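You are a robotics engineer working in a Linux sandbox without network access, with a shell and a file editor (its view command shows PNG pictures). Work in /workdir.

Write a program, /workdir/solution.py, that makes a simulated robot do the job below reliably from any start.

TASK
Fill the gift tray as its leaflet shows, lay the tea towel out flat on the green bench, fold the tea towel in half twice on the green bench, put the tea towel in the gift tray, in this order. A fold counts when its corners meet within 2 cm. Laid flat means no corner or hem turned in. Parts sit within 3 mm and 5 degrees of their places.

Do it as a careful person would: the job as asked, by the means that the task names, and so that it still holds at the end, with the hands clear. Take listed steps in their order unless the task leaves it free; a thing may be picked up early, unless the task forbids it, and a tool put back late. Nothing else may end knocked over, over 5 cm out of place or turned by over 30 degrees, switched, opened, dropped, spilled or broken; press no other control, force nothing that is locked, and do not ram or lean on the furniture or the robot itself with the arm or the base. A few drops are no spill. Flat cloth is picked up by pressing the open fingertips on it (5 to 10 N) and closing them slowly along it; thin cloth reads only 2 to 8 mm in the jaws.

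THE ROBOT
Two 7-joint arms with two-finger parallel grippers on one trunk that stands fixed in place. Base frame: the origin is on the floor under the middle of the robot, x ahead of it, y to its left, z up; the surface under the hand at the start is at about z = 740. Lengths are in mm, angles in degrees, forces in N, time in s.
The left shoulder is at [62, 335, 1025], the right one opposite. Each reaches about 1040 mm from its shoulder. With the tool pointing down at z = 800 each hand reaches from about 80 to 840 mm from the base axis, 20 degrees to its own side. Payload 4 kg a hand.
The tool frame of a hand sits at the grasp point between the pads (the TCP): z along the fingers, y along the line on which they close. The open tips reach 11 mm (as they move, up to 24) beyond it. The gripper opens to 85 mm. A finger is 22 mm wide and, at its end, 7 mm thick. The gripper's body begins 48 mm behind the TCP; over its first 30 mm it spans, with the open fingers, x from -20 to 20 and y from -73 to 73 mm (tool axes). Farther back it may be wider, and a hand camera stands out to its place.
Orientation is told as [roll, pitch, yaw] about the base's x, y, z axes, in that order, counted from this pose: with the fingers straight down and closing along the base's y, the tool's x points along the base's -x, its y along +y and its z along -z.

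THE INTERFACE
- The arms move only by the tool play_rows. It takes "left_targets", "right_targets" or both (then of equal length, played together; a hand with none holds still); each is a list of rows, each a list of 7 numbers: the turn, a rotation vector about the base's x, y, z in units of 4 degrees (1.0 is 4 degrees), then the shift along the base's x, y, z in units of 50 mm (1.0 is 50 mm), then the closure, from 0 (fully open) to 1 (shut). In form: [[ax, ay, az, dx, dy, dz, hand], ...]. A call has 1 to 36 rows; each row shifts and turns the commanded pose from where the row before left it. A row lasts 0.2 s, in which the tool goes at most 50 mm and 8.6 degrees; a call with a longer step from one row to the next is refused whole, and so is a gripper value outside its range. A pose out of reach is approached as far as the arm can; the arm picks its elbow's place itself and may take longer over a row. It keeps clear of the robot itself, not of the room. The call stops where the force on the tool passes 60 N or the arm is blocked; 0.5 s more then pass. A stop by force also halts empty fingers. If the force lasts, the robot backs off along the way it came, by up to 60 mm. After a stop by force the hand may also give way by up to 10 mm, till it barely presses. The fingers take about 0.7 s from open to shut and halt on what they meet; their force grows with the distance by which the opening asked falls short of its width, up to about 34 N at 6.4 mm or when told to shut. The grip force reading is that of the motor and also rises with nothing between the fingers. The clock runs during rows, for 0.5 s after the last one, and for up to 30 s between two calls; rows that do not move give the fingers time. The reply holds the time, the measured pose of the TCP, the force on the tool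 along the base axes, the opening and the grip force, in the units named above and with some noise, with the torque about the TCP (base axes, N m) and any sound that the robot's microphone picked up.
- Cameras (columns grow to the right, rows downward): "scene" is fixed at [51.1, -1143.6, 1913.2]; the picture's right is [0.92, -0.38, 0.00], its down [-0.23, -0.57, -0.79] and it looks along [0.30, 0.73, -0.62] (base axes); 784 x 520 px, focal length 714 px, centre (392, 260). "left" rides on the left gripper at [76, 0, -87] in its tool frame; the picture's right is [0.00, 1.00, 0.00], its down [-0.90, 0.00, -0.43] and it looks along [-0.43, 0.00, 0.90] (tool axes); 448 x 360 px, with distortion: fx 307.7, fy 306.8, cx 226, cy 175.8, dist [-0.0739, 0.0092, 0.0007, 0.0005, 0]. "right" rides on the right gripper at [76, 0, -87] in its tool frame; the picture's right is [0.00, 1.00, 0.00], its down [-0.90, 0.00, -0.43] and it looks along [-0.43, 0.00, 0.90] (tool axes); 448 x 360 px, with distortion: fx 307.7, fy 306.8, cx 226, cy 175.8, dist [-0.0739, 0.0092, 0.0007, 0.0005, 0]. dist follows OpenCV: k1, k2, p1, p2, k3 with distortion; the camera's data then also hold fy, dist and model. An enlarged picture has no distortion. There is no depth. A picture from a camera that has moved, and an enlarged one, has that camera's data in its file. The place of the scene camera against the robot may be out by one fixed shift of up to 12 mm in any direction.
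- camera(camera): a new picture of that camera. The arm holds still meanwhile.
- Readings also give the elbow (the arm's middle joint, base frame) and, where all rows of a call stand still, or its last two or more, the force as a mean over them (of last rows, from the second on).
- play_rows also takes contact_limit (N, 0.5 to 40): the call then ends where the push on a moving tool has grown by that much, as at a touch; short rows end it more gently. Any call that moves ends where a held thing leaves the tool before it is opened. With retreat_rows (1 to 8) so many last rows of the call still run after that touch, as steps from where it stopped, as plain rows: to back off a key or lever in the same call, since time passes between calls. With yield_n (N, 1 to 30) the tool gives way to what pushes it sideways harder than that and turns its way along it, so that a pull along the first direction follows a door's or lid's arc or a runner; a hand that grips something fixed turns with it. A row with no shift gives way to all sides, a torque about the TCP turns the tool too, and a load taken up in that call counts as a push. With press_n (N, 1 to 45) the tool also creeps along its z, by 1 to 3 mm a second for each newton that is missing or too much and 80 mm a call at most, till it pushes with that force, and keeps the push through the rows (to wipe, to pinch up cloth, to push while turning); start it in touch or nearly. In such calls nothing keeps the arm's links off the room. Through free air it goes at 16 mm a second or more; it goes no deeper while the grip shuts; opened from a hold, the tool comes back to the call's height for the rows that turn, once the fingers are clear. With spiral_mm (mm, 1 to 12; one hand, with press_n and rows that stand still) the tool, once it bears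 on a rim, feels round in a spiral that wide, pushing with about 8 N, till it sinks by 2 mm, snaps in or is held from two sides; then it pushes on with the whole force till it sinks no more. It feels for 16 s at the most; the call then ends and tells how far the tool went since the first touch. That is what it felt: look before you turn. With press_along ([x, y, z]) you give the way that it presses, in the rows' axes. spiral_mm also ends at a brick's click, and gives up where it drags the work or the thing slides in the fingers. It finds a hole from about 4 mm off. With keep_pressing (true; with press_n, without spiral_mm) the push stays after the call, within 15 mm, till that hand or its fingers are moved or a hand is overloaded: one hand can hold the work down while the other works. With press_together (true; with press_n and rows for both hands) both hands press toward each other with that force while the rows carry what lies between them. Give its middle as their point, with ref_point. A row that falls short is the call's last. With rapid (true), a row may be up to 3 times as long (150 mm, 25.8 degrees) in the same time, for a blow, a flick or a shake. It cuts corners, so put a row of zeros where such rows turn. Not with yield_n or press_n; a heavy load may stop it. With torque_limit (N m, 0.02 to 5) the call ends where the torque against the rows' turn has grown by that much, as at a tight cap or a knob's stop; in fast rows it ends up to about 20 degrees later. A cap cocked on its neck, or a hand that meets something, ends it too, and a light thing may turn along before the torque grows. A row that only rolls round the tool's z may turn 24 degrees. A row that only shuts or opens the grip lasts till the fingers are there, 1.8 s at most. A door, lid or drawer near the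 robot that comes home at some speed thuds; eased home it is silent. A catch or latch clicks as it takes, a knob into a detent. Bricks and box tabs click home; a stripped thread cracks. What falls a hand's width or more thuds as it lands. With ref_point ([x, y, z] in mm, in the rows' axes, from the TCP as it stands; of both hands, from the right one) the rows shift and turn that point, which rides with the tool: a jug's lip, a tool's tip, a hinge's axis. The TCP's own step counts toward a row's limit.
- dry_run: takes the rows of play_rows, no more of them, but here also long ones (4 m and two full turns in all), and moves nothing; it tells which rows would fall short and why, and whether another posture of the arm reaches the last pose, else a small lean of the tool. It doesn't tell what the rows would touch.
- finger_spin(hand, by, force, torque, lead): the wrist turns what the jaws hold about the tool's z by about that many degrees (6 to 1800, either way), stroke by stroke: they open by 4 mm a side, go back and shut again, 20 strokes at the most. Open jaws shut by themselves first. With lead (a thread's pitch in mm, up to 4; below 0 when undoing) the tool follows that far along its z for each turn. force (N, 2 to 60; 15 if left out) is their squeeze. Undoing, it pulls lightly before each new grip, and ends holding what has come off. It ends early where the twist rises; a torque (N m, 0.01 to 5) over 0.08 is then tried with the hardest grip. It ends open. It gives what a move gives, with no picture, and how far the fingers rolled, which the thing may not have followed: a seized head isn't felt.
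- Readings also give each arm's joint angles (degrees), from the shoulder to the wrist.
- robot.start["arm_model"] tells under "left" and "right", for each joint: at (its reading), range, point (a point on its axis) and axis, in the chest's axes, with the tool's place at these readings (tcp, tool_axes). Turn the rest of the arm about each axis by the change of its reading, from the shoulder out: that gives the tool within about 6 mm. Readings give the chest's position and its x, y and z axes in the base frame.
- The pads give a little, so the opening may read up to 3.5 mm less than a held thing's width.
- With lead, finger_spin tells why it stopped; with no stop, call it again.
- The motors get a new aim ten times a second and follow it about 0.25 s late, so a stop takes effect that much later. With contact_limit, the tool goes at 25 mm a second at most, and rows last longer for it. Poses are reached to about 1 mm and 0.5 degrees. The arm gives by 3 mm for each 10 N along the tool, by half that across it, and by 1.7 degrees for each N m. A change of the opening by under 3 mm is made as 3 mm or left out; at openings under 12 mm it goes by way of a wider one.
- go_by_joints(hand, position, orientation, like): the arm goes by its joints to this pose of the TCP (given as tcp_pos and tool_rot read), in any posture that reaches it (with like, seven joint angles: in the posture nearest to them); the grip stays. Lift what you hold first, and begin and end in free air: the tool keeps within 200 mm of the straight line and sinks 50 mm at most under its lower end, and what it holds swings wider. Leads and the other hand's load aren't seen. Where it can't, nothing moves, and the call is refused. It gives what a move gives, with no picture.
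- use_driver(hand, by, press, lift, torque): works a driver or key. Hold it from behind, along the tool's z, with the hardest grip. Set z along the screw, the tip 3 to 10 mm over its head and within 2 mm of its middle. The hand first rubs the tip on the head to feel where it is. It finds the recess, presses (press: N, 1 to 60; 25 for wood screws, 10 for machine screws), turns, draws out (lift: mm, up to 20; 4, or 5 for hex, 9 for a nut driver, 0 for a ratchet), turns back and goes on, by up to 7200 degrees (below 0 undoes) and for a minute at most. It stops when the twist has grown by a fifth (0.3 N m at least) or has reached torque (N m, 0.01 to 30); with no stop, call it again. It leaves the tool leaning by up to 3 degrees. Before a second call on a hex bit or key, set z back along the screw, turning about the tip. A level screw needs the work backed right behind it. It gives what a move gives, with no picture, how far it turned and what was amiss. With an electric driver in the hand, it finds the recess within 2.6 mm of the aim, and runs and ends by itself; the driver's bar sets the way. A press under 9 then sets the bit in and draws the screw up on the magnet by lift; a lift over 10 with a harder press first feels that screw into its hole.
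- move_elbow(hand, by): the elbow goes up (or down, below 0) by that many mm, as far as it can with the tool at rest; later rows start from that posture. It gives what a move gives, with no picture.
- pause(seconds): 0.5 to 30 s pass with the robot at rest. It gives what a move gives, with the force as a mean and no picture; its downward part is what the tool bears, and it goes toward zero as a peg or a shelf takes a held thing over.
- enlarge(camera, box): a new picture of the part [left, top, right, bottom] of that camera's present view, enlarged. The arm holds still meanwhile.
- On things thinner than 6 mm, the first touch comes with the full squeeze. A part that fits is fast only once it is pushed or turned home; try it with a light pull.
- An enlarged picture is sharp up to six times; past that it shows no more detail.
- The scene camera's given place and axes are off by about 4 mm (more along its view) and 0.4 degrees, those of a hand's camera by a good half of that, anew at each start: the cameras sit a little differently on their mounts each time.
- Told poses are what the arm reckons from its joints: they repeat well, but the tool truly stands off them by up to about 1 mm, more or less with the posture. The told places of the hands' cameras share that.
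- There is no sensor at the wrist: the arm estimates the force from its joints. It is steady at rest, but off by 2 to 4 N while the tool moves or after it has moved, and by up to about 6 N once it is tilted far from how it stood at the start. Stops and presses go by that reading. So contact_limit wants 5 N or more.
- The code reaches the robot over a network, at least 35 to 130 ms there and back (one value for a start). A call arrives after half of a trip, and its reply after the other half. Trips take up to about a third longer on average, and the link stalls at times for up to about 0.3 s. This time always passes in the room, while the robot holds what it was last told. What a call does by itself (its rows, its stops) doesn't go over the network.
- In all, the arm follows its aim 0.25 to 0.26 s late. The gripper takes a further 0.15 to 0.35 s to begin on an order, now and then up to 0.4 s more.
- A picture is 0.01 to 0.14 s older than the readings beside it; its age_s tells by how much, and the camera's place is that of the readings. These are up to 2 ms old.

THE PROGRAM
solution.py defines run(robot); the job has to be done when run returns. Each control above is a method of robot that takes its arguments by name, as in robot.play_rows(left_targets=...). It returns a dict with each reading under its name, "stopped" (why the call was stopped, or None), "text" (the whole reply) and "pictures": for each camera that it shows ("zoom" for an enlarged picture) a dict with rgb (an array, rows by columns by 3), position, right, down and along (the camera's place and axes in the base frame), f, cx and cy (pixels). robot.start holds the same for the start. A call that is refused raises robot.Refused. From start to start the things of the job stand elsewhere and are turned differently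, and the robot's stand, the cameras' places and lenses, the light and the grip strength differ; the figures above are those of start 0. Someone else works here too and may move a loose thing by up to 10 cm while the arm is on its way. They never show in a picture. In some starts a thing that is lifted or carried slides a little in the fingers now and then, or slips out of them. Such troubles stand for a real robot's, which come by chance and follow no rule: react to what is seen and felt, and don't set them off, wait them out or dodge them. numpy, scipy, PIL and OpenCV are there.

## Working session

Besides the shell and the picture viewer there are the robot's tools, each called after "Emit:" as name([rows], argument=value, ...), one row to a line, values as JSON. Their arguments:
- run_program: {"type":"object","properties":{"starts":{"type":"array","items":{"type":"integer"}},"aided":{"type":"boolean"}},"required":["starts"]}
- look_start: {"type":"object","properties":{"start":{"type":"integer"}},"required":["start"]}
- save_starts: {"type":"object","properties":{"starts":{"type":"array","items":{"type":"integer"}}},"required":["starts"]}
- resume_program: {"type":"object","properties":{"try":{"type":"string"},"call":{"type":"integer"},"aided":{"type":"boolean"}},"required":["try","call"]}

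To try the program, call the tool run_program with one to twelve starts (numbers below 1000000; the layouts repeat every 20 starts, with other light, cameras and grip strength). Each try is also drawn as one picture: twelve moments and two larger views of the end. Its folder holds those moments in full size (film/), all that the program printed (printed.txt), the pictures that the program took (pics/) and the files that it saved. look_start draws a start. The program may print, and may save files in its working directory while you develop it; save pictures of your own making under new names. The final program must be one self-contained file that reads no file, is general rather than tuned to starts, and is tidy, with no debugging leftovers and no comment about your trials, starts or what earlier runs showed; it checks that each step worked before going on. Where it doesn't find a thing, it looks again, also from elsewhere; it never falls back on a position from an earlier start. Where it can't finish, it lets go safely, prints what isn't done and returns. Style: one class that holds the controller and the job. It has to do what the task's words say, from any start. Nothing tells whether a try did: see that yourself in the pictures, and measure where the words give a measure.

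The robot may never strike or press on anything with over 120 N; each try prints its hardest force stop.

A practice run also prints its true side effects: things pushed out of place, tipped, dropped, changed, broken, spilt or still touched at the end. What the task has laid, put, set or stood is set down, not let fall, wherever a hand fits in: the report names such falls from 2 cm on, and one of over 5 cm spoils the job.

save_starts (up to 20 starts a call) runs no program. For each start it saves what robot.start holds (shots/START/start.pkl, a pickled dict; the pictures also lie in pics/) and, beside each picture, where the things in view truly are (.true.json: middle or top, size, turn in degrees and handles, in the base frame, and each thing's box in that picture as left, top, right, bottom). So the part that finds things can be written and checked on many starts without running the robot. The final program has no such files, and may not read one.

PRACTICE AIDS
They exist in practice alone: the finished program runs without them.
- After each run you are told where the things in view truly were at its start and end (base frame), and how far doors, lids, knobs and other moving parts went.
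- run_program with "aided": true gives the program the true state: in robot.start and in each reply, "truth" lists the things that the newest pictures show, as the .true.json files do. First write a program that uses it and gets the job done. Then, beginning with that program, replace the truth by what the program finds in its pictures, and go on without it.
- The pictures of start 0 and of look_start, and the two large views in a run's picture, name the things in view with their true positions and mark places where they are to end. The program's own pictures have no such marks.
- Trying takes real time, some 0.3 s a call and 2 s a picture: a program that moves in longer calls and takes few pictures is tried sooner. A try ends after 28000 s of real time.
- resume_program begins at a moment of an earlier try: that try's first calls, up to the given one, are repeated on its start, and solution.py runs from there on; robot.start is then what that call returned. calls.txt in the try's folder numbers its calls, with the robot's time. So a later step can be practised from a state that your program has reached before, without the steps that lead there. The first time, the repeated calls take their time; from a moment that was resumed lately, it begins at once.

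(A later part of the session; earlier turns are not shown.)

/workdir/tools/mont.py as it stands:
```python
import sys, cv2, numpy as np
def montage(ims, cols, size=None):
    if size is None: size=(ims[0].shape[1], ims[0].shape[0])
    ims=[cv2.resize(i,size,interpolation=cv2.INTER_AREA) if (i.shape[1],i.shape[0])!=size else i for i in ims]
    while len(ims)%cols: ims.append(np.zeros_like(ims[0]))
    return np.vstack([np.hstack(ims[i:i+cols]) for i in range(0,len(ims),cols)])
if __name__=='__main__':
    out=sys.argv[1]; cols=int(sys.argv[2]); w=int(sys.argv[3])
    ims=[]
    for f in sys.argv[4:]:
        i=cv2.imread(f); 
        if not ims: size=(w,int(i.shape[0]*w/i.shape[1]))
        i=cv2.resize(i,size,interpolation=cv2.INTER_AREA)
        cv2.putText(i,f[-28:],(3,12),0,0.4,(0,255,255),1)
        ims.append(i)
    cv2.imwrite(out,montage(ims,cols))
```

```bash
cd /workdir; cat > tools/offs.py <<'E'
#!/usr/bin/env python3
"""offs.py RUN: true corner offsets through the folds"""
import sys,re,glob,json,numpy as np
np.set_printoptions(suppress=True,linewidth=200)
run=sys.argv[1]; ds=[f'runs/{run}_start{s}' for s in sys.argv[2:]] or sorted(glob.glob(f'runs/{run}_*'))
for d in ds:
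    st=None
    for l in open(d+'/log.txt'):
        if not l.startswith('# R '): continue
        w=l[4:].strip()
        if w.startswith('STATE'): st=w.split()[4]; print(d[-3:],'--- state',st) if st in '012' else 0; continue
        m=re.search(r'TRUE (\[\[.*?\]\])',w)
        if not m or st not in ('0','1','2'): continue
        c=np.array(json.loads(m[1])); tag=w.split()[0]
        if tag in('stretched',): continue
        if st=='0':
            if tag=='pinched': print('   pinched',re.search(r'\[[^\]]*\]',w)[0]); continue
            pairs=[(0,3),(1,2)]; pairs.sort(key=lambda p:-c[p[0],1])
            out=[]
            for p in pairs:
                a,b=sorted(p,key=lambda i:c[i,2]) if 0 else p
                out.append(f'{c[a].tolist()} +{(c[b]-c[a]).tolist()}')
            print('  ',tag.ljust(8),'   '.join(out))
        else:
            print('  ',tag.ljust(8),(re.search(r'\[[^\]]*\]',w)[0] if tag=='pinched' else ''),c.tolist())
E
python3 tools/offs.py 087 | sed 's/, /,/g' | cut -c1-130
```

```text
136 --- state 0
   pinched [0.0,2.0]
   view     [317,-351,745] +[13,401,-4]   [612,-351,741] +[5,423,0]
136 --- state 0
   pinched [0.0,0.0]
   view     [606,-328,741] +[-11,420,0]   [312,-338,742] +[2,432,1]
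136 --- state 0
   pinched [0.0,0.5]
   view     [623,-288,741] +[-72,424,0]   [330,-324,741] +[-44,353,0]
136 --- state 0
   pinched [1.2,2.0]
   down     [385,118,758] +[-25,6,-15]   [382,-156,763] +[-19,-17,-22]
   free     [374,118,753] +[-15,6,-11]   [369,-161,759] +[-6,-12,-18]
   ironed   [331,148,752] +[-7,-8,-11]   [332,-143,751] +[4,-12,-10]
   view     [331,148,752] +[-7,-8,-11]   [332,-143,751] +[4,-12,-10]
136 --- state 1
   pinched  [5.2,2.8] [[339,-112,777],[328,143,752],[320,135,741],[345,-110,741]]
   down      [[331,112,787],[320,141,752],[313,132,743],[338,97,756]]
   opened    [[333,117,787],[320,141,753],[313,133,743],[340,94,764]]
   free      [[320,139,746],[319,143,745],[313,133,741],[330,113,766]]
   ironed    [[320,163,745],[318,164,743],[313,153,741],[322,147,807]]
   view      [[319,166,745],[317,167,743],[311,157,741],[329,150,759]]
137 --- state 0
   pinched [2.0,2.4]
   down     [361,86,741] +[23,0,15]   [345,-205,750] +[36,12,-4]
   free     [362,87,741] +[4,-4,6]   [340,-205,743] +[24,11,0]
   ironed   [348,81,741] +[0,-5,5]   [317,-209,741] +[12,4,2]
   view     [348,81,741] +[0,-5,5]   [317,-209,741] +[12,4,2]
137 --- state 1
   pinched  [0.0,0.0] [[317,-209,741],[348,81,741],[348,76,746],[329,-205,743]]
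   view      [[317,-209,741],[348,81,741],[348,76,746],[329,-205,743]]
   view      [[317,-209,741],[348,81,741],[348,76,746],[329,-205,743]]
137 --- state 1
   pinched  [2.0,4.0] [[330,-180,758],[357,69,741],[356,64,746],[344,-182,754]]
   down      [[355,40,771],[356,90,741],[355,87,747],[369,36,765]]
   opened    [[360,43,772],[356,90,741],[355,87,747],[377,38,781]]
   free      [[356,70,755],[355,91,741],[355,87,747],[373,73,760]]
   ironed    [[358,93,751],[354,101,741],[355,98,745],[362,94,751]]
   view      [[358,93,751],[354,101,741],[355,98,745],[362,94,751]]
137 --- state 2
   pinched  [16.0] [[392,73,760],[407,76,745],[406,79,743],[392,73,753]]
   behind    [[418,67,807],[433,70,793],[432,74,791],[416,66,801]]
   packet    [[513,43,1025],[526,47,1008],[525,51,1006],[510,42,1019]]
   down      [[435,509,770],[515,426,752],[454,520,753],[434,506,762]]
   free      [[411,509,751],[512,426,751],[444,516,748],[409,512,747]]
   view      [[411,509,751],[512,426,751],[444,516,748],[409,512,747]]
   END       [[411,509,751],[512,426,751],[444,516,748],[409,512,747]]
138 --- state 0
   pinched [1.5,1.9]
   down     [383,89,763] +[-19,0,-22]   [398,-191,746] +[-24,-17,0]
   free     [366,87,747] +[-1,3,-6]   [383,-192,744] +[-18,-14,0]
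   ironed   [340,83,742] +[1,5,-1]   [354,-201,744] +[-7,-8,-2]
   view     [340,83,742] +[1,5,-1]   [354,-201,744] +[-7,-8,-2]
138 --- state 1
   pinched  [3.4,8.4] [[339,79,742],[360,-170,759],[362,-166,756],[340,84,741]]
   down      [[335,75,742],[355,39,782],[377,5,745],[335,80,741]]
   opened    [[335,75,742],[362,40,793],[377,5,745],[335,80,741]]
   free      [[335,74,742],[353,87,753],[377,5,745],[335,79,741]]
   ironed    [[330,73,742],[346,87,753],[377,3,746],[330,78,741]]
   view      [[330,73,742],[346,87,753],[377,3,746],[330,78,741]]
138 --- state 2
   pinched  [6.1] [[391,84,747],[381,82,771],[399,10,768],[392,85,741]]
   behind    [[416,90,793],[407,87,817],[434,11,815],[417,91,786]]
   packet    [[507,112,1006],[503,110,1032],[637,18,854],[505,112,998]]
   down      [[368,474,752],[357,473,776],[530,306,777],[369,475,745]]
   free      [[331,465,745],[313,464,746],[530,303,776],[350,466,745]]
   view      [[331,465,745],[313,464,746],[530,303,776],[350,466,745]]
   END       [[331,465,745],[313,464,746],[530,303,776],[350,466,745]]
139 --- state 0
   pinched [2.0,2.0]
   down     [374,90,741] +[29,-8,1]   [374,-206,744] +[22,11,2]
   free     [377,90,741] +[21,-9,3]   [368,-204,744] +[17,9,-1]
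   ironed   [364,95,741] +[-11,-12,5]   [345,-200,741] +[2,-2,1]
   view     [364,95,741] +[-11,-12,5]   [345,-200,741] +[2,-2,1]
139 --- state 1
   pinched  [0.0,2.0] [[345,-180,740],[364,95,741],[353,83,746],[357,-169,741]]
   view      [[341,-191,741],[364,95,741],[353,83,746],[352,-175,743]]
139 --- state 1
   pinched  [5.2,3.6] [[350,-150,742],[364,94,741],[353,83,746],[354,-152,775]]
   down      [[358,50,756],[365,99,741],[355,88,749],[363,64,786]]
   opened    [[355,38,760],[365,100,741],[355,90,747],[370,61,789]]
   free      [[359,58,768],[365,101,741],[356,91,746],[365,92,759]]
   ironed    [[357,91,757],[365,115,741],[357,105,745],[362,107,756]]
   view      [[357,91,757],[365,115,741],[357,105,745],[362,107,756]]
139 --- state 2
   pinched  [11.6] [[414,85,754],[416,102,743],[415,95,745],[401,95,756]]
   behind    [[441,84,801],[444,103,787],[443,94,793],[430,96,805]]
   packet    [[537,80,1016],[535,100,1000],[536,90,1008],[527,92,1023]]
   down      [[447,331,761],[444,349,745],[446,341,754],[433,341,765]]
   free      [[414,326,747],[441,351,745],[429,341,745],[413,345,755]]
   view      [[414,326,747],[441,351,745],[429,341,745],[413,345,755]]
   END       [[414,326,747],[441,351,745],[429,341,745],[413,345,755]]
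140 --- state 0
   pinched [2.7,1.9]
   down     [382,121,742] +[28,-7,15]   [369,-168,741] +[27,2,4]
   free     [383,122,741] +[0,-5,16]   [369,-168,741] +[5,5,3]
   ironed   [358,138,741] +[-24,-17,6]   [343,-156,741] +[-7,-13,0]
   view     [358,138,741] +[-24,-17,6]   [343,-156,741] +[-7,-13,0]
141 --- state 0
   pinched [2.5,2.1]
   down     [402,112,744] +[14,-7,20]   [391,-184,741] +[23,10,5]
   free     [402,112,744] +[7,-9,15]   [384,-182,741] +[13,8,2]
   ironed   [372,100,743] +[-9,-7,9]   [362,-192,741] +[5,-1,2]
   view     [372,100,743] +[-9,-7,9]   [362,-192,741] +[5,-1,2]
141 --- state 1
   pinched  [2.1,6.8] [[364,-153,746],[372,96,743],[363,89,752],[381,-152,756]]
   down      [[359,44,756],[373,100,743],[365,93,753],[376,50,764]]
   opened    [[363,36,759],[373,100,743],[364,93,752],[380,47,772]]
   free      [[363,76,760],[372,100,741],[363,93,750],[377,86,759]]
   ironed    [[367,91,750],[379,111,741],[369,105,749],[377,105,757]]
   view      [[367,91,750],[379,111,741],[369,105,749],[377,105,757]]
142 --- state 0
   pinched [4.9,2.9]
   down     [373,94,760] +[-23,16,-12]   [386,-176,762] +[-12,3,-11]
   free     [349,98,760] +[-5,10,-14]   [376,-173,760] +[-4,-3,-7]
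   ironed   [332,106,759] +[-2,5,-13]   [348,-175,755] +[8,-5,-5]
   END      [332,106,759] +[-2,5,-13]   [348,-175,755] +[8,-5,-5]
143 --- state 0
   pinched [1.8,1.8]
   END      [318,-47,741] +[103,-92,15]   [291,-156,741] +[263,67,23]
147 --- state 0
   pinched [1.6,1.6]
   down     [346,67,744] +[37,-6,19]   [337,-223,741] +[36,13,24]
   free     [347,69,745] +[20,-5,10]   [336,-223,741] +[23,8,15]
   ironed   [339,75,745] +[13,-7,5]   [313,-214,741] +[18,-1,12]
   view     [339,75,745] +[13,-7,5]   [313,-214,741] +[18,-1,12]
147 --- state 1
   pinched  [0.0,0.0] [[313,-214,741],[339,75,745],[352,68,750],[331,-215,753]]
   view      [[313,-214,741],[339,75,745],[352,68,750],[331,-215,753]]
147 --- state 1
   pinched  [4.8,1.9] [[331,-172,741],[343,70,745],[355,62,750],[340,-205,758]]
   down      [[351,22,754],[340,74,745],[354,66,752],[370,-3,782]]
   opened    [[339,14,761],[340,73,745],[354,66,752],[372,11,788]]
   free      [[337,47,757],[340,73,745],[354,67,750],[365,74,743]]
   ironed    [[343,81,754],[346,95,744],[360,88,748],[371,96,743]]
   view      [[343,81,754],[346,95,744],[360,88,748],[371,96,743]]
147 --- state 2
   pinched  [6.1] [[396,72,750],[391,71,741],[407,77,774],[411,85,777]]
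   behind    [[424,72,796],[419,72,785],[435,75,820],[438,83,822]]
   packet    [[518,65,1012],[510,66,1003],[534,68,1033],[538,76,1034]]
   down      [[392,401,758],[388,402,746],[403,405,782],[407,410,787]]
   free      [[350,411,749],[369,412,745],[369,426,759],[365,428,761]]
   view      [[350,411,749],[369,412,745],[369,426,759],[365,428,761]]
   END       [[350,411,749],[369,412,745],[369,426,759],[365,428,761]]
149 --- state 0
   pinched [2.0,2.5]
   view     [297,43,741] +[18,-5,5]   [295,-248,741] +[31,11,2]
149 --- state 1
   pinched  [2.8,2.5] [[299,-216,741],[305,37,741],[323,31,746],[328,-228,741]]
   down      [[300,-29,754],[304,40,741],[320,36,748],[345,-31,753]]
   opened    [[303,-33,745],[304,40,741],[320,36,748],[344,-29,750]]
   free      [[303,-31,745],[304,40,741],[320,36,748],[339,-19,751]]
   ironed    [[295,50,749],[290,47,741],[306,47,746],[328,61,756]]
   view      [[295,50,749],[290,47,741],[306,47,746],[328,61,756]]
149 --- state 2
   pinched  [11.2] [[339,45,755],[341,44,745],[347,45,766],[361,59,763]]
   behind    [[371,48,803],[371,47,790],[376,46,814],[392,55,804]]
   packet    [[467,54,1018],[462,52,1006],[475,52,1026],[489,60,1013]]
   down      [[386,451,771],[385,450,759],[392,449,782],[408,459,773]]
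   free      [[334,454,749],[355,446,745],[353,461,757],[369,465,767]]
   view      [[334,454,749],[355,446,745],[353,461,757],[369,465,767]]
   END       [[334,454,749],[355,446,745],[353,461,757],[369,465,767]]
151 --- state 0
   pinched [2.1,2.1]
   down     [395,57,742] +[-24,9,-1]   [410,-225,747] +[-30,-6,0]
   free     [399,57,743] +[-28,6,-2]   [380,-225,747] +[-7,-5,-2]
   ironed   [349,62,742] +[4,4,-1]   [360,-230,744] +[-3,-1,-2]
   view     [349,62,742] +[4,4,-1]   [360,-230,744] +[-3,-1,-2]
151 --- state 1
   pinched  [3.7,5.3] [[364,56,742],[362,-195,743],[360,-197,741],[367,60,741]]
   down      [[364,57,742],[367,9,759],[364,6,756],[367,62,741]]
   opened    [[364,57,742],[379,4,769],[368,0,758],[367,62,741]]
   free      [[364,58,742],[369,40,763],[360,34,757],[367,62,741]]
   ironed    [[369,78,742],[371,72,761],[361,65,754],[372,83,741]]
   view      [[369,78,742],[371,72,761],[361,65,754],[372,83,741]]
151 --- state 2
   pinched  [9.2] [[425,73,752],[424,75,759],[423,62,753],[425,75,744]]
   behind    [[454,72,797],[451,74,804],[450,61,799],[455,73,786]]
   packet    [[548,68,1010],[547,70,1019],[545,57,1014],[546,70,999]]
   down      [[501,413,757],[498,415,764],[497,403,760],[501,413,747]]
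   free      [[468,417,745],[462,420,752],[448,405,747],[473,423,746]]
   view      [[468,417,745],[462,420,752],[448,405,747],[473,423,746]]
   END       [[468,417,745],[462,420,752],[448,405,747],[473,423,746]]
```

```bash
cd /workdir; ls -lt exp old | head -90; grep -il "spine\|midline\|middle line" exp/* old/* notes* 2>/dev/null; ls runs | cut -d_ -f1 | uniq -c | tr '\n' ' '
```

```text
exp:
total 208
-rw-r--r-- 1 agent agent  378 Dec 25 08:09 m9.py
-rw-r--r-- 1 agent agent  661 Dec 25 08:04 all.py
-rw-r--r-- 1 agent agent 1030 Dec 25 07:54 m8.py
-rw-r--r-- 1 agent agent 1186 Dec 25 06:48 m7.py
-rw-r--r-- 1 agent agent 3804 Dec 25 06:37 t3.py
-rw-r--r-- 1 agent agent 3478 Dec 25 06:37 prim.py
-rw-r--r-- 1 agent agent  802 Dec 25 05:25 close.py
-rw-r--r-- 1 agent agent 1467 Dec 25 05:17 t2.py
-rw-r--r-- 1 agent agent 2245 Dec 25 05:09 t1.py
-rw-r--r-- 1 agent agent 2212 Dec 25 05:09 t_common.py
-rw-r--r-- 1 agent agent  239 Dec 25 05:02 m6.py
-rw-r--r-- 1 agent agent 1870 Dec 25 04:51 f1.py
-rw-r--r-- 1 agent agent  911 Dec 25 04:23 p1.py
-rw-r--r-- 1 agent agent  273 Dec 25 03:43 m5.py
-rw-r--r-- 1 agent agent  473 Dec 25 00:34 m4.py
-rw-r--r-- 1 agent agent  273 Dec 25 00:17 m3.py
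-rw-r--r-- 1 agent agent 1830 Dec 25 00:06 m2.py
-rw-r--r-- 1 agent agent  938 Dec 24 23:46 m1.py
-rw-r--r-- 1 agent agent  238 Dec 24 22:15 towel.py
-rw-r--r-- 1 agent agent 1786 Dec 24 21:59 g3.py
-rw-r--r-- 1 agent agent 1275 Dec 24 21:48 g2.py
-rw-r--r-- 1 agent agent 1002 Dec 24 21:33 g1.py
-rw-r--r-- 1 agent agent 1761 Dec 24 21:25 f9.py
-rw-r--r-- 1 agent agent  789 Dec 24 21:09 f8.py
-rw-r--r-- 1 agent agent 1302 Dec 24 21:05 f7.py
-rw-r--r-- 1 agent agent  873 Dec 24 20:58 f6.py
-rw-r--r-- 1 agent agent 1288 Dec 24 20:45 f5.py
-rw-r--r-- 1 agent agent 1236 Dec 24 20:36 f4.py
-rw-r--r-- 1 agent agent  738 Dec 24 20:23 f3.py
-rw-r--r-- 1 agent agent 1107 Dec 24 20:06 f2.py
-rw-r--r-- 1 agent agent 1671 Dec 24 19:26 e3.py
-rw-r--r-- 1 agent agent 1575 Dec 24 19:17 e2.py
-rw-r--r-- 1 agent agent 1237 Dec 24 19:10 e1.py
-rw-r--r-- 1 agent agent  732 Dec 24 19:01 d9.py
-rw-r--r-- 1 agent agent 1239 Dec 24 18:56 d8.py
-rw-r--r-- 1 agent agent  953 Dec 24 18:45 d7.py
-rw-r--r-- 1 agent agent  766 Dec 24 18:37 d6.py
-rw-r--r-- 1 agent agent  724 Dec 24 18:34 d5.py
-rw-r--r-- 1 agent agent  698 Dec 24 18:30 d4.py
-rw-r--r-- 1 agent agent  931 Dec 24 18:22 d3.py
-rw-r--r-- 1 agent agent  784 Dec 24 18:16 d2.py
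-rw-r--r-- 1 agent agent 1385 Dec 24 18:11 d1.py
-rw-r--r-- 1 agent agent 1477 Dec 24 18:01 c7.py
-rw-r--r-- 1 agent agent 1067 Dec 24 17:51 c6.py
-rw-r--r-- 1 agent agent 1017 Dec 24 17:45 c5.py
-rw-r--r-- 1 agent agent 1951 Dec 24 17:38 c4.py
-rw-r--r-- 1 agent agent 1784 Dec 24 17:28 c3.py
-rw-r--r-- 1 agent agent 1158 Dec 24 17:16 c2.py
-rw-r--r-- 1 agent agent  735 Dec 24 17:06 c1.py
-rw-r--r-- 1 agent agent   86 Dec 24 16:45 fill.py
-rw-r--r-- 1 agent agent   24 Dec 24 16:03 none.py
-rw-r--r-- 1 agent agent 1051 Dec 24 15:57 survey.py

old:
total 168
-rw-r--r-- 1 agent agent  8736 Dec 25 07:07 60_b079.py
-rw-r--r-- 1 agent agent 26762 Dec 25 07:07 70_b079.py
-rw-r--r-- 1 agent agent  8736 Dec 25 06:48 60_b077.py
-rw-r--r-- 1 agent agent 26163 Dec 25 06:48 70_b077.py
-rw-r--r-- 1 agent agent 24498 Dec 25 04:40 70_zlay.py
-rw-r--r-- 1 agent agent 24818 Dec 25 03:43 70_arc.py
-rw-r--r-- 1 agent agent  8263 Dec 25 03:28 60_ridge.py
-rw-r--r-- 1 agent agent 22403 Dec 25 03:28 70_ridge.py
exp/f9.py
exp/g1.py
exp/g2.py
exp/g3.py
exp/m2.py
exp/prim.py
exp/t3.py
      1 002       1 003       2 004       8 005       2 006       4 007      10 008       1 009       1 010       1 011       1 012       1 013       1 014       1 015       1 016       1 017       1 018       1 019       1 020       1 021       1 022       1 023       1 024       1 025       1 026       1 027       1 028       1 029       1 030       1 031       1 032       1 033       1 034       1 035       1 036       1 037       1 038       1 039       1 040       1 041       1 042       1 043       1 044       1 045       1 046       1 047       1 048       1 049       1 050       1 051       1 052       1 053       6 054       1 055       1 056       1 057       1 058       1 059      12 060       1 061      12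 062       1 063       1 064       1 065       1 066       1 067       1 068       1 069       1 070       1 071       1 072       1 073       1 074       1 075       1 076      12 077       1 078       1 079       1 080       1 081       1 082       1 083       1 084       1 085       1 086      12 087 
```

```bash
cd /workdir; cat exp/f9.py exp/g1.py exp/m2.py; grep -n "def fold" -A32 old/70_ridge.py | head -110; ls -d runs/03* runs/04* runs/05* | tr '\n' ' '
```

```text
def experiment(j):
    j.resume(); v=j.variant(); L=['left']; Z=(84,90,364,315)
    c=j.corners(); k=c[:,:2].mean(0)
    j.go('right',(470,-400,1050),(-90,0,0))
    e=j.direction(91.5); f=np.array([e[1],-e[0]])
    j.picture('left'); t = j.truth.get('gift tray') or dict(yaw=-96,centre=[419,304]); a = j.direction(t['yaw']); mid = np.array(t['centre'][:2]) - 38 * a
    g = np.array([-a[1], a[0]]); g *= np.sign(g[0])
    j.go('left',(480,-60,950),(0,0,0))
    j.lpinch({'left':(k-70*f-210*e,e,j.heading(f),(52,52)[v%2],(40,40)[v%2],0,(8,16)[v%2])})
    j.zoom('left', box=Z); j.note('R spine', v, j.opening('left'), (j.tc()-c).astype(int).tolist(), j.tip('left'), j.state['left_wrist_force'])
    j.by(L,(0,0,30),step=10,still=2); j.zoom('left', box=Z); j.note('R lifted',j.opening('left'), (j.tc()-c).astype(int).tolist())
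    if j.opening('left')<3.3: return
    p = j.position('left')
    j.go('left', j.at(p[:2] + 50 * e, 880), (0,0,0), step=25); j.go('left', j.at(p[:2] + 130 * e, 1070), step=25, still=2)
    j.snap('hang', L)
    yaw = j.heading(g) + 90
    j.tips({'left': (j.at(mid, 1045), (yaw,0,0))}, step=20)
    j.call('move_elbow',hand='left',by=200)
    j.tips({'left': (j.at(mid - 165 * g, 1000), j.lean_att((yaw,0,0), g, 20))}, step=15, still=3)
    j.tips({'left': (j.at(mid - 165 * g, 942), None)}, step=15, still=2)
    j.tips({'left': (j.at(mid - 105 * g, 935), None)}, step=12)
    j.snap('over', L)
    j.tips({'left': (j.at(mid + 65 * g, 765), j.lean_att((yaw,0,0), g, 25))}, step=14)
    j.tips({'left': (j.at(mid + 80 * g, 757),None)}, step=6, still=1)
    j.snap('down', L)
    j.let_go(L, g); j.rise(900)
    j.go('left', j.at(mid + (0, 10), 980), (yaw, 0, 0), still=2)
    c = j.snap('tray', L); j.note('R TRAY', j.n, j.spread(c))
def experiment(j):
    j.resume(); v=j.variant(); L=['left']; Z=(84,90,364,315)
    c=j.corners(); k=c[:,:2].mean(0)
    j.go('right',(470,-400,1050),(-90,0,0))
    e=j.direction(91.5); f=np.array([e[1],-e[0]])
    j.go('left',(480,-60,950),(0,0,0))
    s=k-70*f-210*e; y=j.heading(f)
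    if v==0: j.tpinch({'left':(s+55*e,(y,0,0))},85,9)
    if v==1: j.lpinch({'left':(s,e,y,76,64,0,6)},n=10)
    if v==2: j.lpinch({'left':(s,e,y,56,44,1,26)})
    if v==3: j.tpinch({'left':(s+30*e,(y+90,0,0))},70,9)
    j.zoom('left', box=Z); j.note('R spine', v, j.opening('left'), (j.tc()-c).astype(int).tolist(), j.tip('left'), j.state['left_wrist_force'])
    j.by(L,(0,0,40),step=14,still=2); j.zoom('left', box=Z); j.note('R lifted',j.opening('left'), (j.tc()-c).astype(int).tolist())
    p = j.position('left')
    j.go('left', j.at(p[:2] + 50 * e, 900), (j.attitude('left')[0],0,0), step=25); j.go('left', j.at(p[:2] + 130 * e, 1050), step=25, still=2)
    j.note('R high',j.opening('left')); j.snap('hang')
def mfold1(j,shape):
    (a,b,c,d),left,ahead=shape.corners,shape.left,shape.ahead
    w=60.0; inset=16.0
    grips={h:Grip(m,s*left,-s*inset*left,ahead,w,0.0) for (h,s),m in zip(SIDE.items(),((a+b)/2,(c+d)/2))}
    j.pinch(grips,look=False)
    span=np.linalg.norm(j.tip('left')-j.tip('right')); yaws={h:-90.0*s for h,s in SIDE.items()}; X=np.array([1.0,0.0])
    def hold(x,z,lean,**k): j.carry({h:((x,j.spot[1]+s*span/2,z),j.leaning(yaws[h],X,lean)) for h,s in SIDE.items()},**k)
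    j.carry({h:(j.tip(h)+(0,0,140),None) for h in HANDS},step=20.0)
    hold(330,885,10,step=25.0,still=2)
    hold(400,835,15,step=16.0); hold(490,768,25,step=16.0); hold(530,748,30,step=12.0,still=1)
    j.let_go(yaws,X,30.0)
def mfold2(j,shape,from_spine,w=64.0):
    (a,b,c,d),left,ahead=shape.corners,shape.left,shape.ahead
    j.park('left')
    m=(a+b+c+d)/4; m=m+(((b+c)/2-m)@ahead-from_spine)*ahead
    j.pinch({'right':Grip(m,ahead,0*left,left,w,0.0)},look=False)
    yaw=j.attitude('right')[0]; Y=np.array([0.0,1.0]); x=j.tip('right')[0]; y=j.spot[1]
    def hold(y,z,lean,**k): j.carry({'right':((x,y,z),j.leaning(yaw,Y,lean))},**k)
    hold(j.tip('right')[1],830,0,step=18.0); j.debug_held('lift',['right'])
    hold(j.tip('right')[1],960,0,step=20.0)
    hold(y-170,960,5,step=22.0,still=3); j.debug_held('hang',['right'])
    hold(y-70,895,12,step=16.0); hold(y+90,770,25,step=16.0); hold(y+135,750,30,step=12.0,still=1); j.debug_held('down',['right'])
    j.let_go({'right':yaw},Y,30.0)
def experiment(j):
    j.refind(); j.plan_bench()
    mfold1(j,j.view_towel())
    shape=j.view_towel(); j.is_folded(shape,1); j.note('R STRIP',j.n)
    mfold2(j,shape,62.0)
    shape=j.view_towel(); j.is_folded(shape,2); j.note('R PACKET',j.n)
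    j.park('left'); j.go('right',(440,-150,900),(90,0,0),still=2); j.debug_held('close',['right'])
286:    def fold(self, shape, size):
287-        """Raises the line between the left and the right half to a ridge, lets both hang and lays them down together.
288-
289-        The ridge ends on the far side, and what was the far side ends on the left.
290-        """
291-        self.steps.append("fold")
292-        (a, b, c, d), turn = self.squared(shape), 110.0 - self.heading(shape.ahead)
293-        self.pinch({"left": self.ridge_grip((b + c) / 2, -shape.ahead, turn), "right": self.ridge_grip((a + d) / 2, shape.ahead, turn)}, shape)
294-        middle, _, span = self.bar()
295-        drop = size / 2 - 22.0
296-        self.sweep(middle, BENCH + drop + 40.0, span=span, step=18.0)
297-        self.sweep((380.0, self.spot[1]), BENCH + drop + 40.0, 0.0, span, step=22.0)
298-        self.debug_held('hang', HANDS)  #DBG
299-        self.draw_away(drop, self.spot[0] - WIDTH / 2 + 40.0, 28.0)
300-        self.stroke_off(HANDS, AHEAD)
301-
302:    def fold_first(self, shape):
303-        self.fold(shape, LENGTH)
304-
305:    def fold_second(self, shape):
306-        self.fold(shape, WIDTH)
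307-
308-    def put_in_tray(self, shape):
309-        """Takes the packet across the corner in which all four lie, and lays it down in the free room like a card."""
310-        self.steps.append("tray")
311-        corner, inward = shape.corners[3], self.unit(shape.left + shape.ahead)
312-        if self.style % 2:
313-            corner, inward = shape.corners[1], -inward
314-        along = self.direction(self.tray[2] + 90.0)
315-        along *= np.sign(along[0])
316-        across = self.leftward(along)
317-        turn = self.wrap(self.heading(across - along) - self.heading(inward))
318-        self.park("right")
319-        self.pinch({"left": self.corner_grip(corner, inward, 29.0, FULL_OPENING, turn - 70.0)}, shape)
320-        length, yaw = np.hypot(LENGTH, WIDTH) / 2 - 29.0, self.upright("left")[0] + turn
321-        end = self.tray_point(COMPARTMENT[0]) + (LENGTH / 4 - 18.0) * along - (WIDTH / 4 - 24.0) * across
322-        way, held = self.unit(LENGTH * along - WIDTH * across), self.tip("left")[:2]
323-
324-        def on_arc(foot, outward, angle, floor):
325-            return self.at(foot + (length - 10.0) * np.cos(np.radians(angle)) * outward, floor + (length - 10.0) * np.sin(np.radians(angle)))
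326-
327-        foot = held + length * inward
328-        for angle in (30.0, 65.0):
329-            self.carry({"left": (on_arc(foot, -inward, angle, BENCH), None)}, step=22.0)
330-        self.carry({"left": (self.at(held + 0.7 * length * inward, BENCH + length + 105.0), None)}, step=25.0)
331-        self.debug_held('packet', ['left'])  #DBG
332-        foot, lean = end - length * way, 8.0 * along - 22.0 * across
333-        self.carry({"left": (self.at(foot + 100.0 * way, BENCH + length + 105.0), self.leaning(yaw, lean))}, step=25.0)
334-        self.raise_elbow()
335-        self.carry({"left": (self.at(foot + 25.0 * way, BENCH + length + 45.0), None)}, step=20.0, still=3)
336-        for angle, share in ((84.0, 1.0), (60.0, 1.0), (35.0, 0.6), (15.0, 0.2)):
337-            self.carry({"left": (on_arc(foot, way, angle, BENCH + TRAY_FLOOR), self.leaning(yaw, share * lean))}, step=18.0)
runs/030_start7 runs/031_start7 runs/032_start7 runs/033_start7 runs/034_start7 runs/035_start7 runs/036_start7 runs/037_start7 runs/038_start7 runs/039_start7 runs/040_start7 runs/041_start7 runs/042_start7 runs/043_start7 runs/044_start7 runs/045_start7 runs/046_start7 runs/047_start7 runs/048_start7 runs/049_start7 runs/050_start7 runs/051_start7 runs/052_start7 runs/053_start7 runs/054_start0 runs/054_start1 runs/054_start12 runs/054_start2 runs/054_start3 runs/054_start9 runs/055_start7 runs/056_start7 runs/057_start7 runs/058_start7 runs/059_start7 
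```

```bash
cd /workdir; for r in 054 060; do python3 tools/seq.py $r | grep -A1 -e "f0:" -e "f1:" -e start | grep -v "^--" | cut -c1-150; done | head -120; grep -n "def ridge_grip" -A12 old/70_ridge.py
```

```text
054_start0  real time 474 END []
054_start1 
  [032 0.25 [97,243,85,238,319,71]] f-1: P[1.9] P[2.4] t318 S460
054_start12 
  [034 0.23 [88,158,159,224,281,127]] f-1: P[2.0] P[2.9] t327 S458
054_start2  !there; nothing moved !there; nothing moved !there; nothing moved !there; nothing moved !there; nothing moved !there; nothing moved !there
054_start3 
  [032 0.29 [86,118,263,218,275,242]] f-1: P[2.9] P[3.1] t247 P[13.2] t195 P[11.3] t249 P[2.9] t303 !corners were found
054_start9 
  [036 0.25 [91,136,176,193,254,169]] f-1: P[2.4] P[3.2] t325 S460
060_start100 style 2
  [032 0.2 [83,151,128,193,244,135]] f-1: P[2.9] P[3.1] t254 P[3.1] t187 P[2.4] t286 P[3.1] t371 S461
060_start101 style 1
  [034 0.25 [97,243,85,238,319,71]] f-1: P[1.6] P[3.2] t323 S460
  [057 0.97 [291,290,424,431,523,511]] f0: P[2.3,2.3]
  [062 0.52 [292,295,7,12,301,286]] f1: (again) P[2.0,5.2] P[6.4] real time 1185 END [072 0.3 [34,128,27,82,115,55]]
060_start102 style 1
  [034 0.22 [105,169,101,202,251,129]] f-1: P[2.0] P[14.0] t324 S460
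060_start103 style 0
  [032 0.29 [86,118,263,218,275,242]] f-1: P[2.4] (again) P[4.0] t240 P[4.0] t227 P[14.4] t209 P[2.8] t210 !corners were found
060_start104 style 0
  [032 0.2 [93,142,119,211,252,123]] f-1: P[2.3] P[3.1] t257 P[3.1] t165 !out of reach
060_start105 style 2
  [034 0.26 [96,212,102,249,303,77]] f-1: P[2.3] P[2.9] t313 S461
060_start106 style 1
  [032 0.18 [72,198,54,196,226,99]] f-1: P[3.2] (again) P[3.5] t222 (again) P[2.6] t179 P[3.2] t270 P[2.9] t258 !corners were found
  [090 0.99 [287,287,419,426,516,505]] f0: P[2.9,2.6]
  [095 0.51 [296,289,20,10,301,284]] f1: P[3.5,6.1] P[4.8] real time 2354 END [105 0.27 [102,103,29,22,120,87]]
060_start107 style 0
  [034 0.21 [56,228,73,244,280,87]] f-1: P[2.8] P[10.8] t230 P[3.2] t223 P[2.8] t335 S459
  [069 0.97 [290,284,427,428,519,511]] f0: P[2.4,2.4]
  [074 0.52 [297,293,12,10,305,285]] f1: P[4.0,3.6] P[7.2] real time 1554 END [084 0.34 [130,171,6,47,175,126]]
060_start108 style 1
  [034 0.17 [80,171,76,187,238,80]] f-1: P[3.7] P[3.3] t224 P[1.1] t168 P[1.9] t365 S459
060_start109 style 0
  [033 0.25 [91,136,176,193,254,169]] f-1: P[2.5] P[2.8] t302 P[2.5] t303 P[3.1] t335 S458
060_start110 style 2
  [032 0.23 [97,219,96,239,305,67]] f-1: P[2.0] P[2.3] t309 S460
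060_start111 style 2
  [034 0.23 [81,210,96,233,290,91]] f-1: P[1.9] P[3.1] t325 S460
  [094 0.98 [290,282,407,426,512,498]] f0: (again) P[2.4,2.9] real time 1506 END [099 0.52 [295,279,19,14,294,280]]
18:    def ridge_grip(self, point, inward, turn):
19-        """A grip on top of the cloth near its edge, which raises a ridge that runs inward."""
20-        return Grip(point, -inward, 16.0 * inward, self.leftward(inward), 66.0, 0.0, False, turn)
21-
22-    def grip_attitude(self, hand, grip):
23-        """The attitude for a grip that leaves room around the hand, with the camera outward if it may be; None if there is none."""
24-        tip = self.at(grip.mark + grip.offset, BENCH + 6.0)
25-        columns, options = self.obstacles(tip, towel=False), [(-np.inf, None)]
26-        for side, tilt in itertools.product((1.0, -1.0), (0.0, 12.0, -12.0, 24.0, -24.0)):
27-            yaw = self.heading(grip.across) - 90.0 * side
28-            position, attitude = self.pose(tip, (yaw, tilt, 2.5 * side if grip.creep else 0.0), grip.width)
29-            room = self.clearance(columns, position, attitude, grip.width)
30-            free = abs(self.free_yaw(hand, position, yaw) + grip.turn) < 160.0
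```

```bash
cd /workdir; for r in 062; do python3 tools/seq.py $r | grep -A1 -e "f0:" -e "f1:" -e start | grep -v "^--" | grep -v "f-1: P.*t[0-9]" | cut -c1-150; done | head -80; for s in 101 106 107 111; do grep "^# R " runs/060_start$s/log.txt | grep -A12 "folds 0" | cut -c1-200 | grep -v "folded?"; done
```

```text
062_start112 style 5
  [080 0.99 [286,292,420,422,516,505]] f0: P[2.4,2.4]
  [085 0.51 [295,295,12,9,303,287]] f1: (again) P[4.4,13.9] P[5.1] real time 2606 END [097 0.23 [32,112,71,125,120,101]]
062_start113 style 1
062_start114 style 4
  [066 0.98 [292,288,424,420,524,500]] f0: P[12.8,2.8]
  [071 0.5 [290,292,9,29,287,294]] f1: (again) P[3.2,14.0] P[3.5] real time 1652 END [083 0.33 [101,226,332,215,243,263]]
062_start115 style 2
062_start116 style 0
  [055 0.98 [288,291,418,430,521,507]] f0: P[2.3,2.7]
  [060 0.52 [296,292,24,20,316,272]] f-1: (again) P[3.1] P[2.7] t339 S459
  [104 0.97 [284,282,409,433,519,496]] f0: (again) P[2.7,2.7]
062_start117 style 1
  [089 1.0 [293,292,428,424,529,505]] f0: (again) P[2.9,2.4]
062_start118 style 3
062_start119 style 3
  [101 0.97 [287,279,408,434,524,491]] f0: P[3.2,2.8]
  [106 0.5 [293,282,35,4,293,282]] f1: P[3.6,12.0]
  [111 0.26 [125,24,120,128,140,119]] f2: P[12.8] real time 2629 END [118 0.2 [48,25,64,98,81,87]]
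062_start120 style 0
  [049 1.0 [296,293,428,429,529,511]] f0: P[2.7,3.5]
  [079 0.99 [292,295,423,431,524,512]] f0: (again) P[2.7,3.2]
062_start121 style 5
  [056 0.99 [284,282,414,428,520,494]] f0: P[2.7,2.4]
  [061 0.52 [293,285,27,9,287,291]] f1: P[3.6,12.3]
  [066 0.25 [115,24,118,121,135,120]] f2: P[5.7] real time 1299 END [073 0.18 [20,22,70,75,82,68]]
062_start122 style 4
  [057 1.0 [295,294,424,432,523,516]] f0: (again) P[2.8,2.4]
062_start123 style 2
  [095 1.0 [293,289,431,426,526,510]] f0: (again) (again) P[2.3,3.2]
# R STATE 265 381 folds 0 ['diagonal', 'hem', 'hem']
# R pinched 274 [2.3, 2.3] [[593, -114, 741], [336, -109, 742]] TRUE [[610,-308,741],[318,-300,741],[319,88,746],[613,78,743]] open 0.91 top 759 d [292,294,386,388,491,479]
# R hang 277 [2.3, 2.3] [[379, 13, 976], [380, -244, 975]] TRUE [[389,33,780],[386,-255,780],[381,-266,776],[368,24,778]] open 0.07 top 994 d [288,290,23,13,299,280]
# R edge 280 [2.3, 2.3] [[248, 13, 894], [247, -243, 894]] TRUE [[260,30,697],[239,-254,698],[235,-267,700],[232,24,701]] open 0.09 top 910 d [285,291,29,14,298,278]
# R down 284 [2.3, 2.3] [[544, 14, 747], [542, -243, 747]] TRUE [[345,34,741],[345,-258,741],[343,-267,749],[345,28,744]] open 0.52 top 762 d [292,295,7,12,301,286]
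# R view TRUE [[345,34,741],[345,-258,741],[343,-267,749],[345,28,744]] open 0.52 top 749 d [292,295,7,12,301,286]
# R STATE 290 424 folds 1 ['hem', 'hem', 'fold']
# R again [(7.2, 8.3)] [(5.2, 40.5)]
# R pinched 300 [2.0, 5.2] [[543, -118, 742], [380, -110, 742]] TRUE [[373,33,741],[367,-255,741],[367,-265,747],[371,26,743]] open 0.44 top 765 d [288,291,8,12,298,281]
# R hang 303 [2.0, 4.8] [[380, -34, 904], [380, -197, 902]] TRUE [[343,-235,804],[430,-227,803],[433,-239,811],[337,-237,828]] open 0.16 top 922 d [87,98,25,15,90,97]
# R edge 306 [2.0, 4.8] [[248, -34, 823], [248, -196, 823]] TRUE [[236,-239,740],[277,-224,706],[296,-237,741],[229,-242,767]] open 0.16 top 850 d [55,72,28,42,60,80]
# R down 310 [1.6, 4.8] [[471, -33, 747], [472, -196, 749]] TRUE [[346,-237,741],[387,-241,741],[406,-255,741],[362,-237,742]] open 0.27 top 778 d [41,48,16,24,63,25]
# R STATE 412 661 folds 0 ['hem', 'trouble', 'hem']
# R pinched 421 [2.9, 2.6] [[590, -121, 742], [333, -112, 742]] TRUE [[598,-314,752],[311,-302,750],[315,76,745],[603,67,753]] open 0.9 top 759 d [287,288,381,378,482,471]
# R hang 424 [2.9, 2.6] [[380, 14, 975], [380, -244, 975]] TRUE [[389,34,776],[384,-255,778],[364,-261,779],[365,23,784]] open 0.07 top 992 d [289,284,28,21,296,279]
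# R edge 427 [2.6, 2.6] [[198, 14, 894], [197, -244, 896]] TRUE [[203,34,695],[199,-256,699],[181,-261,703],[180,25,708]] open 0.1 top 911 d [290,286,28,19,296,282]
# R down 431 [2.6, 2.6] [[535, 13, 747], [534, -243, 747]] TRUE [[335,37,741],[335,-258,741],[340,-264,748],[344,25,755]] open 0.51 top 762 d [295,289,21,10,301,283]
# R view TRUE [[335,37,741],[336,-259,741],[340,-264,749],[343,25,755]] open 0.51 top 755 d [296,289,20,10,301,284]
# R STATE 437 705 folds 1 ['trouble', 'hem', 'fold']
# R pinched 446 [3.5, 6.1] [[534, -116, 742], [370, -105, 742]] TRUE [[358,35,741],[351,-251,741],[357,-259,746],[364,20,754]] open 0.44 top 763 d [286,279,21,11,294,272]
# R hang 449 [3.5, 5.8] [[380, -33, 904], [380, -197, 904]] TRUE [[367,-235,812],[415,-224,800],[427,-231,806],[336,-238,834]] open 0.15 top 922 d [51,95,38,15,60,87]
# R edge 452 [3.5, 5.8] [[198, -33, 823], [198, -197, 823]] TRUE [[205,-223,748],[208,-229,708],[228,-221,744],[168,-242,769]] open 0.13 top 850 d [41,68,47,42,23,74]
# R down 456 [3.5, 5.8] [[463, -33, 748], [463, -197, 749]] TRUE [[342,-244,741],[375,-243,743],[379,-242,741],[358,-236,754]] open 0.25 top 779 d [33,25,22,5,37,21]
# R view TRUE [[345,-245,741],[378,-243,743],[382,-241,741],[360,-234,757]] open 0.26 top 776 d [33,28,25,5,37,25]
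# R STATE 313 455 folds 0 ['trouble', 'hem', 'hem']
# R pinched 322 [2.4, 2.4] [[594, -135, 742], [343, -141, 741]] TRUE [[624,-328,741],[331,-331,748],[315,54,746],[605,60,742]] open 0.89 top 759 d [293,290,388,385,491,477]
# R hang 325 [2.4, 2.4] [[380, -7, 974], [380, -258, 975]] TRUE [[380,19,778],[391,-272,780],[374,-282,775],[380,6,775]] open 0.07 top 992 d [291,288,13,20,301,278]
# R edge 328 [2.4, 2.4] [[196, -8, 895], [196, -258, 895]] TRUE [[189,18,697],[207,-271,701],[195,-283,701],[187,5,699]] open 0.09 top 911 d [290,288,13,17,301,277]
# R down 332 [2.4, 2.4] [[536, -8, 747], [535, -258, 747]] TRUE [[343,24,743],[337,-273,741],[336,-281,747],[340,13,744]] open 0.5 top 762 d [297,294,11,10,305,286]
# R view TRUE [[343,24,743],[337,-273,741],[336,-281,747],[340,12,744]] open 0.52 top 753 d [297,293,12,10,305,285]
# R STATE 338 501 folds 1 ['hem', 'hem', 'fold']
# R pinched 347 [4.0, 3.6] [[517, -127, 743], [373, -121, 742]] TRUE [[339,9,741],[335,-235,741],[331,-252,746],[336,-3,742]] open 0.42 top 771 d [244,249,12,18,261,232]
# R hang 350 [4.0, 3.6] [[380, -61, 904], [380, -205, 904]] TRUE [[334,-207,763],[408,-217,832],[416,-226,810],[318,-230,818]] open 0.24 top 924 d [102,98,62,25,96,92]
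# R edge 353 [4.0, 3.6] [[196, -61, 823], [196, -206, 822]] TRUE [[145,-207,752],[227,-215,752],[221,-212,741],[133,-225,754]] open 0.25 top 855 d [82,90,22,13,77,95]
# R down 357 [4.0, 3.6] [[463, -61, 750], [463, -205, 752]] TRUE [[323,-226,743],[436,-219,742],[410,-223,741],[357,-238,741]] open 0.3 top 784 d [113,55,36,26,87,81]
# R view TRUE [[323,-230,745],[434,-220,743],[410,-222,742],[351,-241,741]] open 0.32 top 772 d [111,62,30,24,87,86]
# R STATE 400 545 folds 0 ['diagonal', 'hem', 'hem']
# R again [(6.7, 4.0)] [(2.9, 5.8)]
# R pinched 410 [2.4, 2.9] [[587, -115, 741], [334, -94, 742]] TRUE [[593,-306,741],[299,-280,741],[327,89,754],[607,66,751]] open 0.89 top 759 d [295,281,372,370,476,463]
# R hang 413 [2.4, 2.9] [[380, 13, 976], [380, -243, 974]] TRUE [[366,32,783],[379,-259,780],[369,-260,774],[358,18,790]] open 0.06 top 992 d [291,279,18,12,292,278]
# R edge 416 [2.4, 2.9] [[248, 13, 895], [247, -243, 894]] TRUE [[237,31,700],[240,-260,700],[229,-263,698],[230,18,709]] open 0.08 top 911 d [291,281,17,12,294,278]
# R down 420 [2.4, 2.9] [[544, 13, 747], [543, -243, 747]] TRUE [[350,33,745],[348,-262,745],[347,-261,759],[356,18,754]] open 0.5 top 762 d [295,279,18,14,294,280]
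# R view TRUE [[350,33,744],[348,-262,745],[347,-261,759],[356,18,754]] open 0.52 top 759 d [295,279,19,14,294,280]
```

```bash
cd /workdir; python3 tools/mont.py view/a.png 4 448 $(ls runs/087_start136/*pinched.jpg | sed -n '5,6p;9,10p;13,14p;17,18p'); ls runs/087_start136/*pinched.jpg | sed -n '5,6p;9,10p;13,14p;17,18p'
```

```text
runs/087_start136/055_pinched.jpg
runs/087_start136/056_pinched.jpg
runs/087_start136/068_pinched.jpg
runs/087_start136/069_pinched.jpg
runs/087_start136/085_pinched.jpg
runs/087_start136/086_pinched.jpg
runs/087_start136/110_pinched.jpg
runs/087_start136/111_pinched.jpg
```

View /workdir/view/a.png

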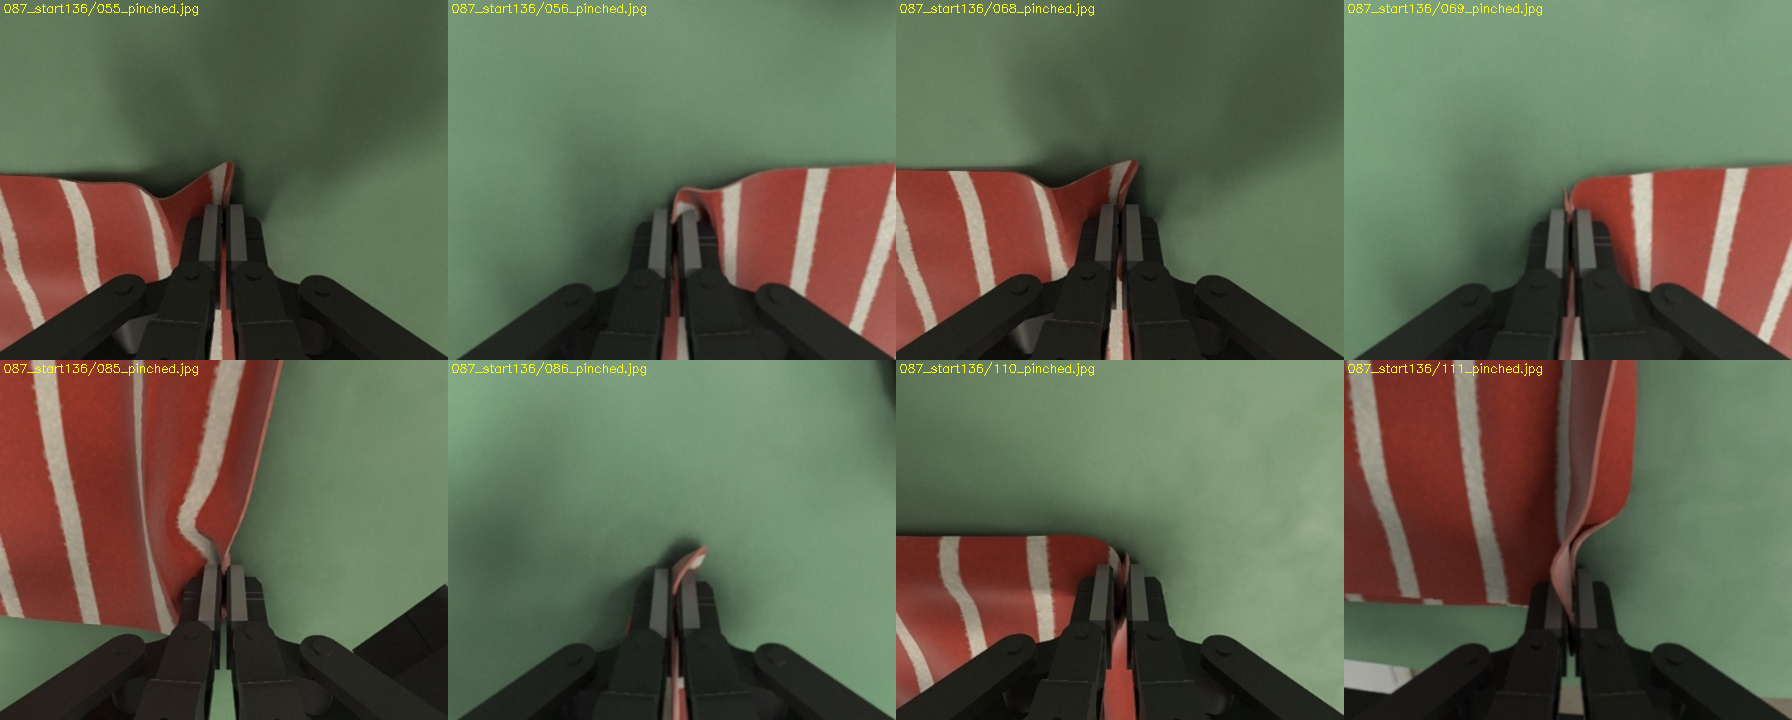

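```bash
cd /workdir; d=runs/087_start136; python3 tools/mont.py view/a.png 4 448 $d/047_p*.jpg $d/048_p*.jpg $d/063_p*.jpg $d/064_p*.jpg $d/076_p*.jpg $d/077_p*.jpg $d/093_p*.jpg $d/094_p*.jpg; grep "R pinched" $d/log.txt | cut -c1-200
```

```text
# R pinched 169 [2.5] [[612, 7, 740]] TRUE [[634,15,750],[591,-74,741],[402,-47,749],[561,24,771]] open 0.2 top 830 d [99,176,76,191,240,107]
# R pinched 182 [3.2] [[409, -121, 741]] TRUE [[443,-432,1013],[456,-371,785],[406,-110,759],[408,-272,744]] open 0.25 top 1036 d [236,163,315,267,412,117]
# R pinched 207 [2.0, 2.0] [[561, 122, 742], [386, -202, 741]] TRUE [[581,-364,742],[384,-205,755],[574,147,757],[358,-14,744]] open 0.56 top 771 d [253,270,415,400,511,193]
# R pinched 244 [0.0, 2.0] [[613, 49, 741], [348, 45, 741]] TRUE [[317,-351,745],[612,-351,741],[615,50,740],[334,44,741]] open 0.94 top 757 d [295,281,395,401,500,483]
# R pinched 269 [2.0, 2.8] [[604, 45, 741], [595, -331, 742]] TRUE [[347,-362,741],[595,-340,741],[605,60,746],[350,73,741]] open 0.91 top 757 d [249,255,435,400,495,480]
# R pinched 306 [0.0, 0.0] [[584, 77, 741], [320, 65, 741]] TRUE [[312,-338,742],[606,-328,741],[587,78,740],[306,64,741]] open 0.96 top 750 d [294,281,402,406,499,494]
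# R pinched 321 [2.0, 2.0] [[582, 66, 741], [588, -304, 741]] TRUE [[328,-342,742],[589,-324,741],[582,84,748],[327,91,743]] open 0.91 top 758 d [262,255,433,408,496,491]
# R pinched 357 [0.0, 0.5] [[602, 87, 741], [338, 72, 741]] TRUE [[334,-333,741],[628,-316,741],[604,88,740],[324,71,741]] open 0.96 top 753 d [294,281,404,405,500,492]
# R pinched 371 [2.5] [[540, 118, 741]] TRUE [[341,-325,741],[630,-268,741],[552,141,763],[290,102,754]] open 0.93 top 766 d [295,265,430,417,512,503]
# R pinched 384 [2.8] [[410, -77, 741]] TRUE [[415,-52,741],[463,-194,745],[442,-433,1024],[420,-372,769]] open 0.28 top 1024 d [150,263,321,368,475,185]
# R pinched 409 [2.0, 2.0] [[352, -16, 741], [557, -323, 742]] TRUE [[533,163,743],[337,2,741],[567,-351,757],[338,-213,741]] open 0.56 top 764 d [254,268,424,422,515,215]
# R pinched 445 [1.2, 2.0] [[601, 47, 741], [335, 54, 741]] TRUE [[333,54,758],[609,48,752],[618,-352,741],[322,-349,741]] open 0.96 top 758 d [276,296,404,400,496,490]
# R pinched 494 [5.2, 2.8] [[527, -102, 742], [342, -109, 742]] TRUE [[339,-112,777],[328,143,752],[320,135,741],[345,-110,741]] open 0.46 top 777 d [256,246,37,16,250,254]
# R pinched 536 [4.0] [[510, 167, 741]] TRUE [[343,181,744],[341,182,742],[336,173,741],[349,163,758]] open 0.23 top 789 d [3,24,24,10,11,26]
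```

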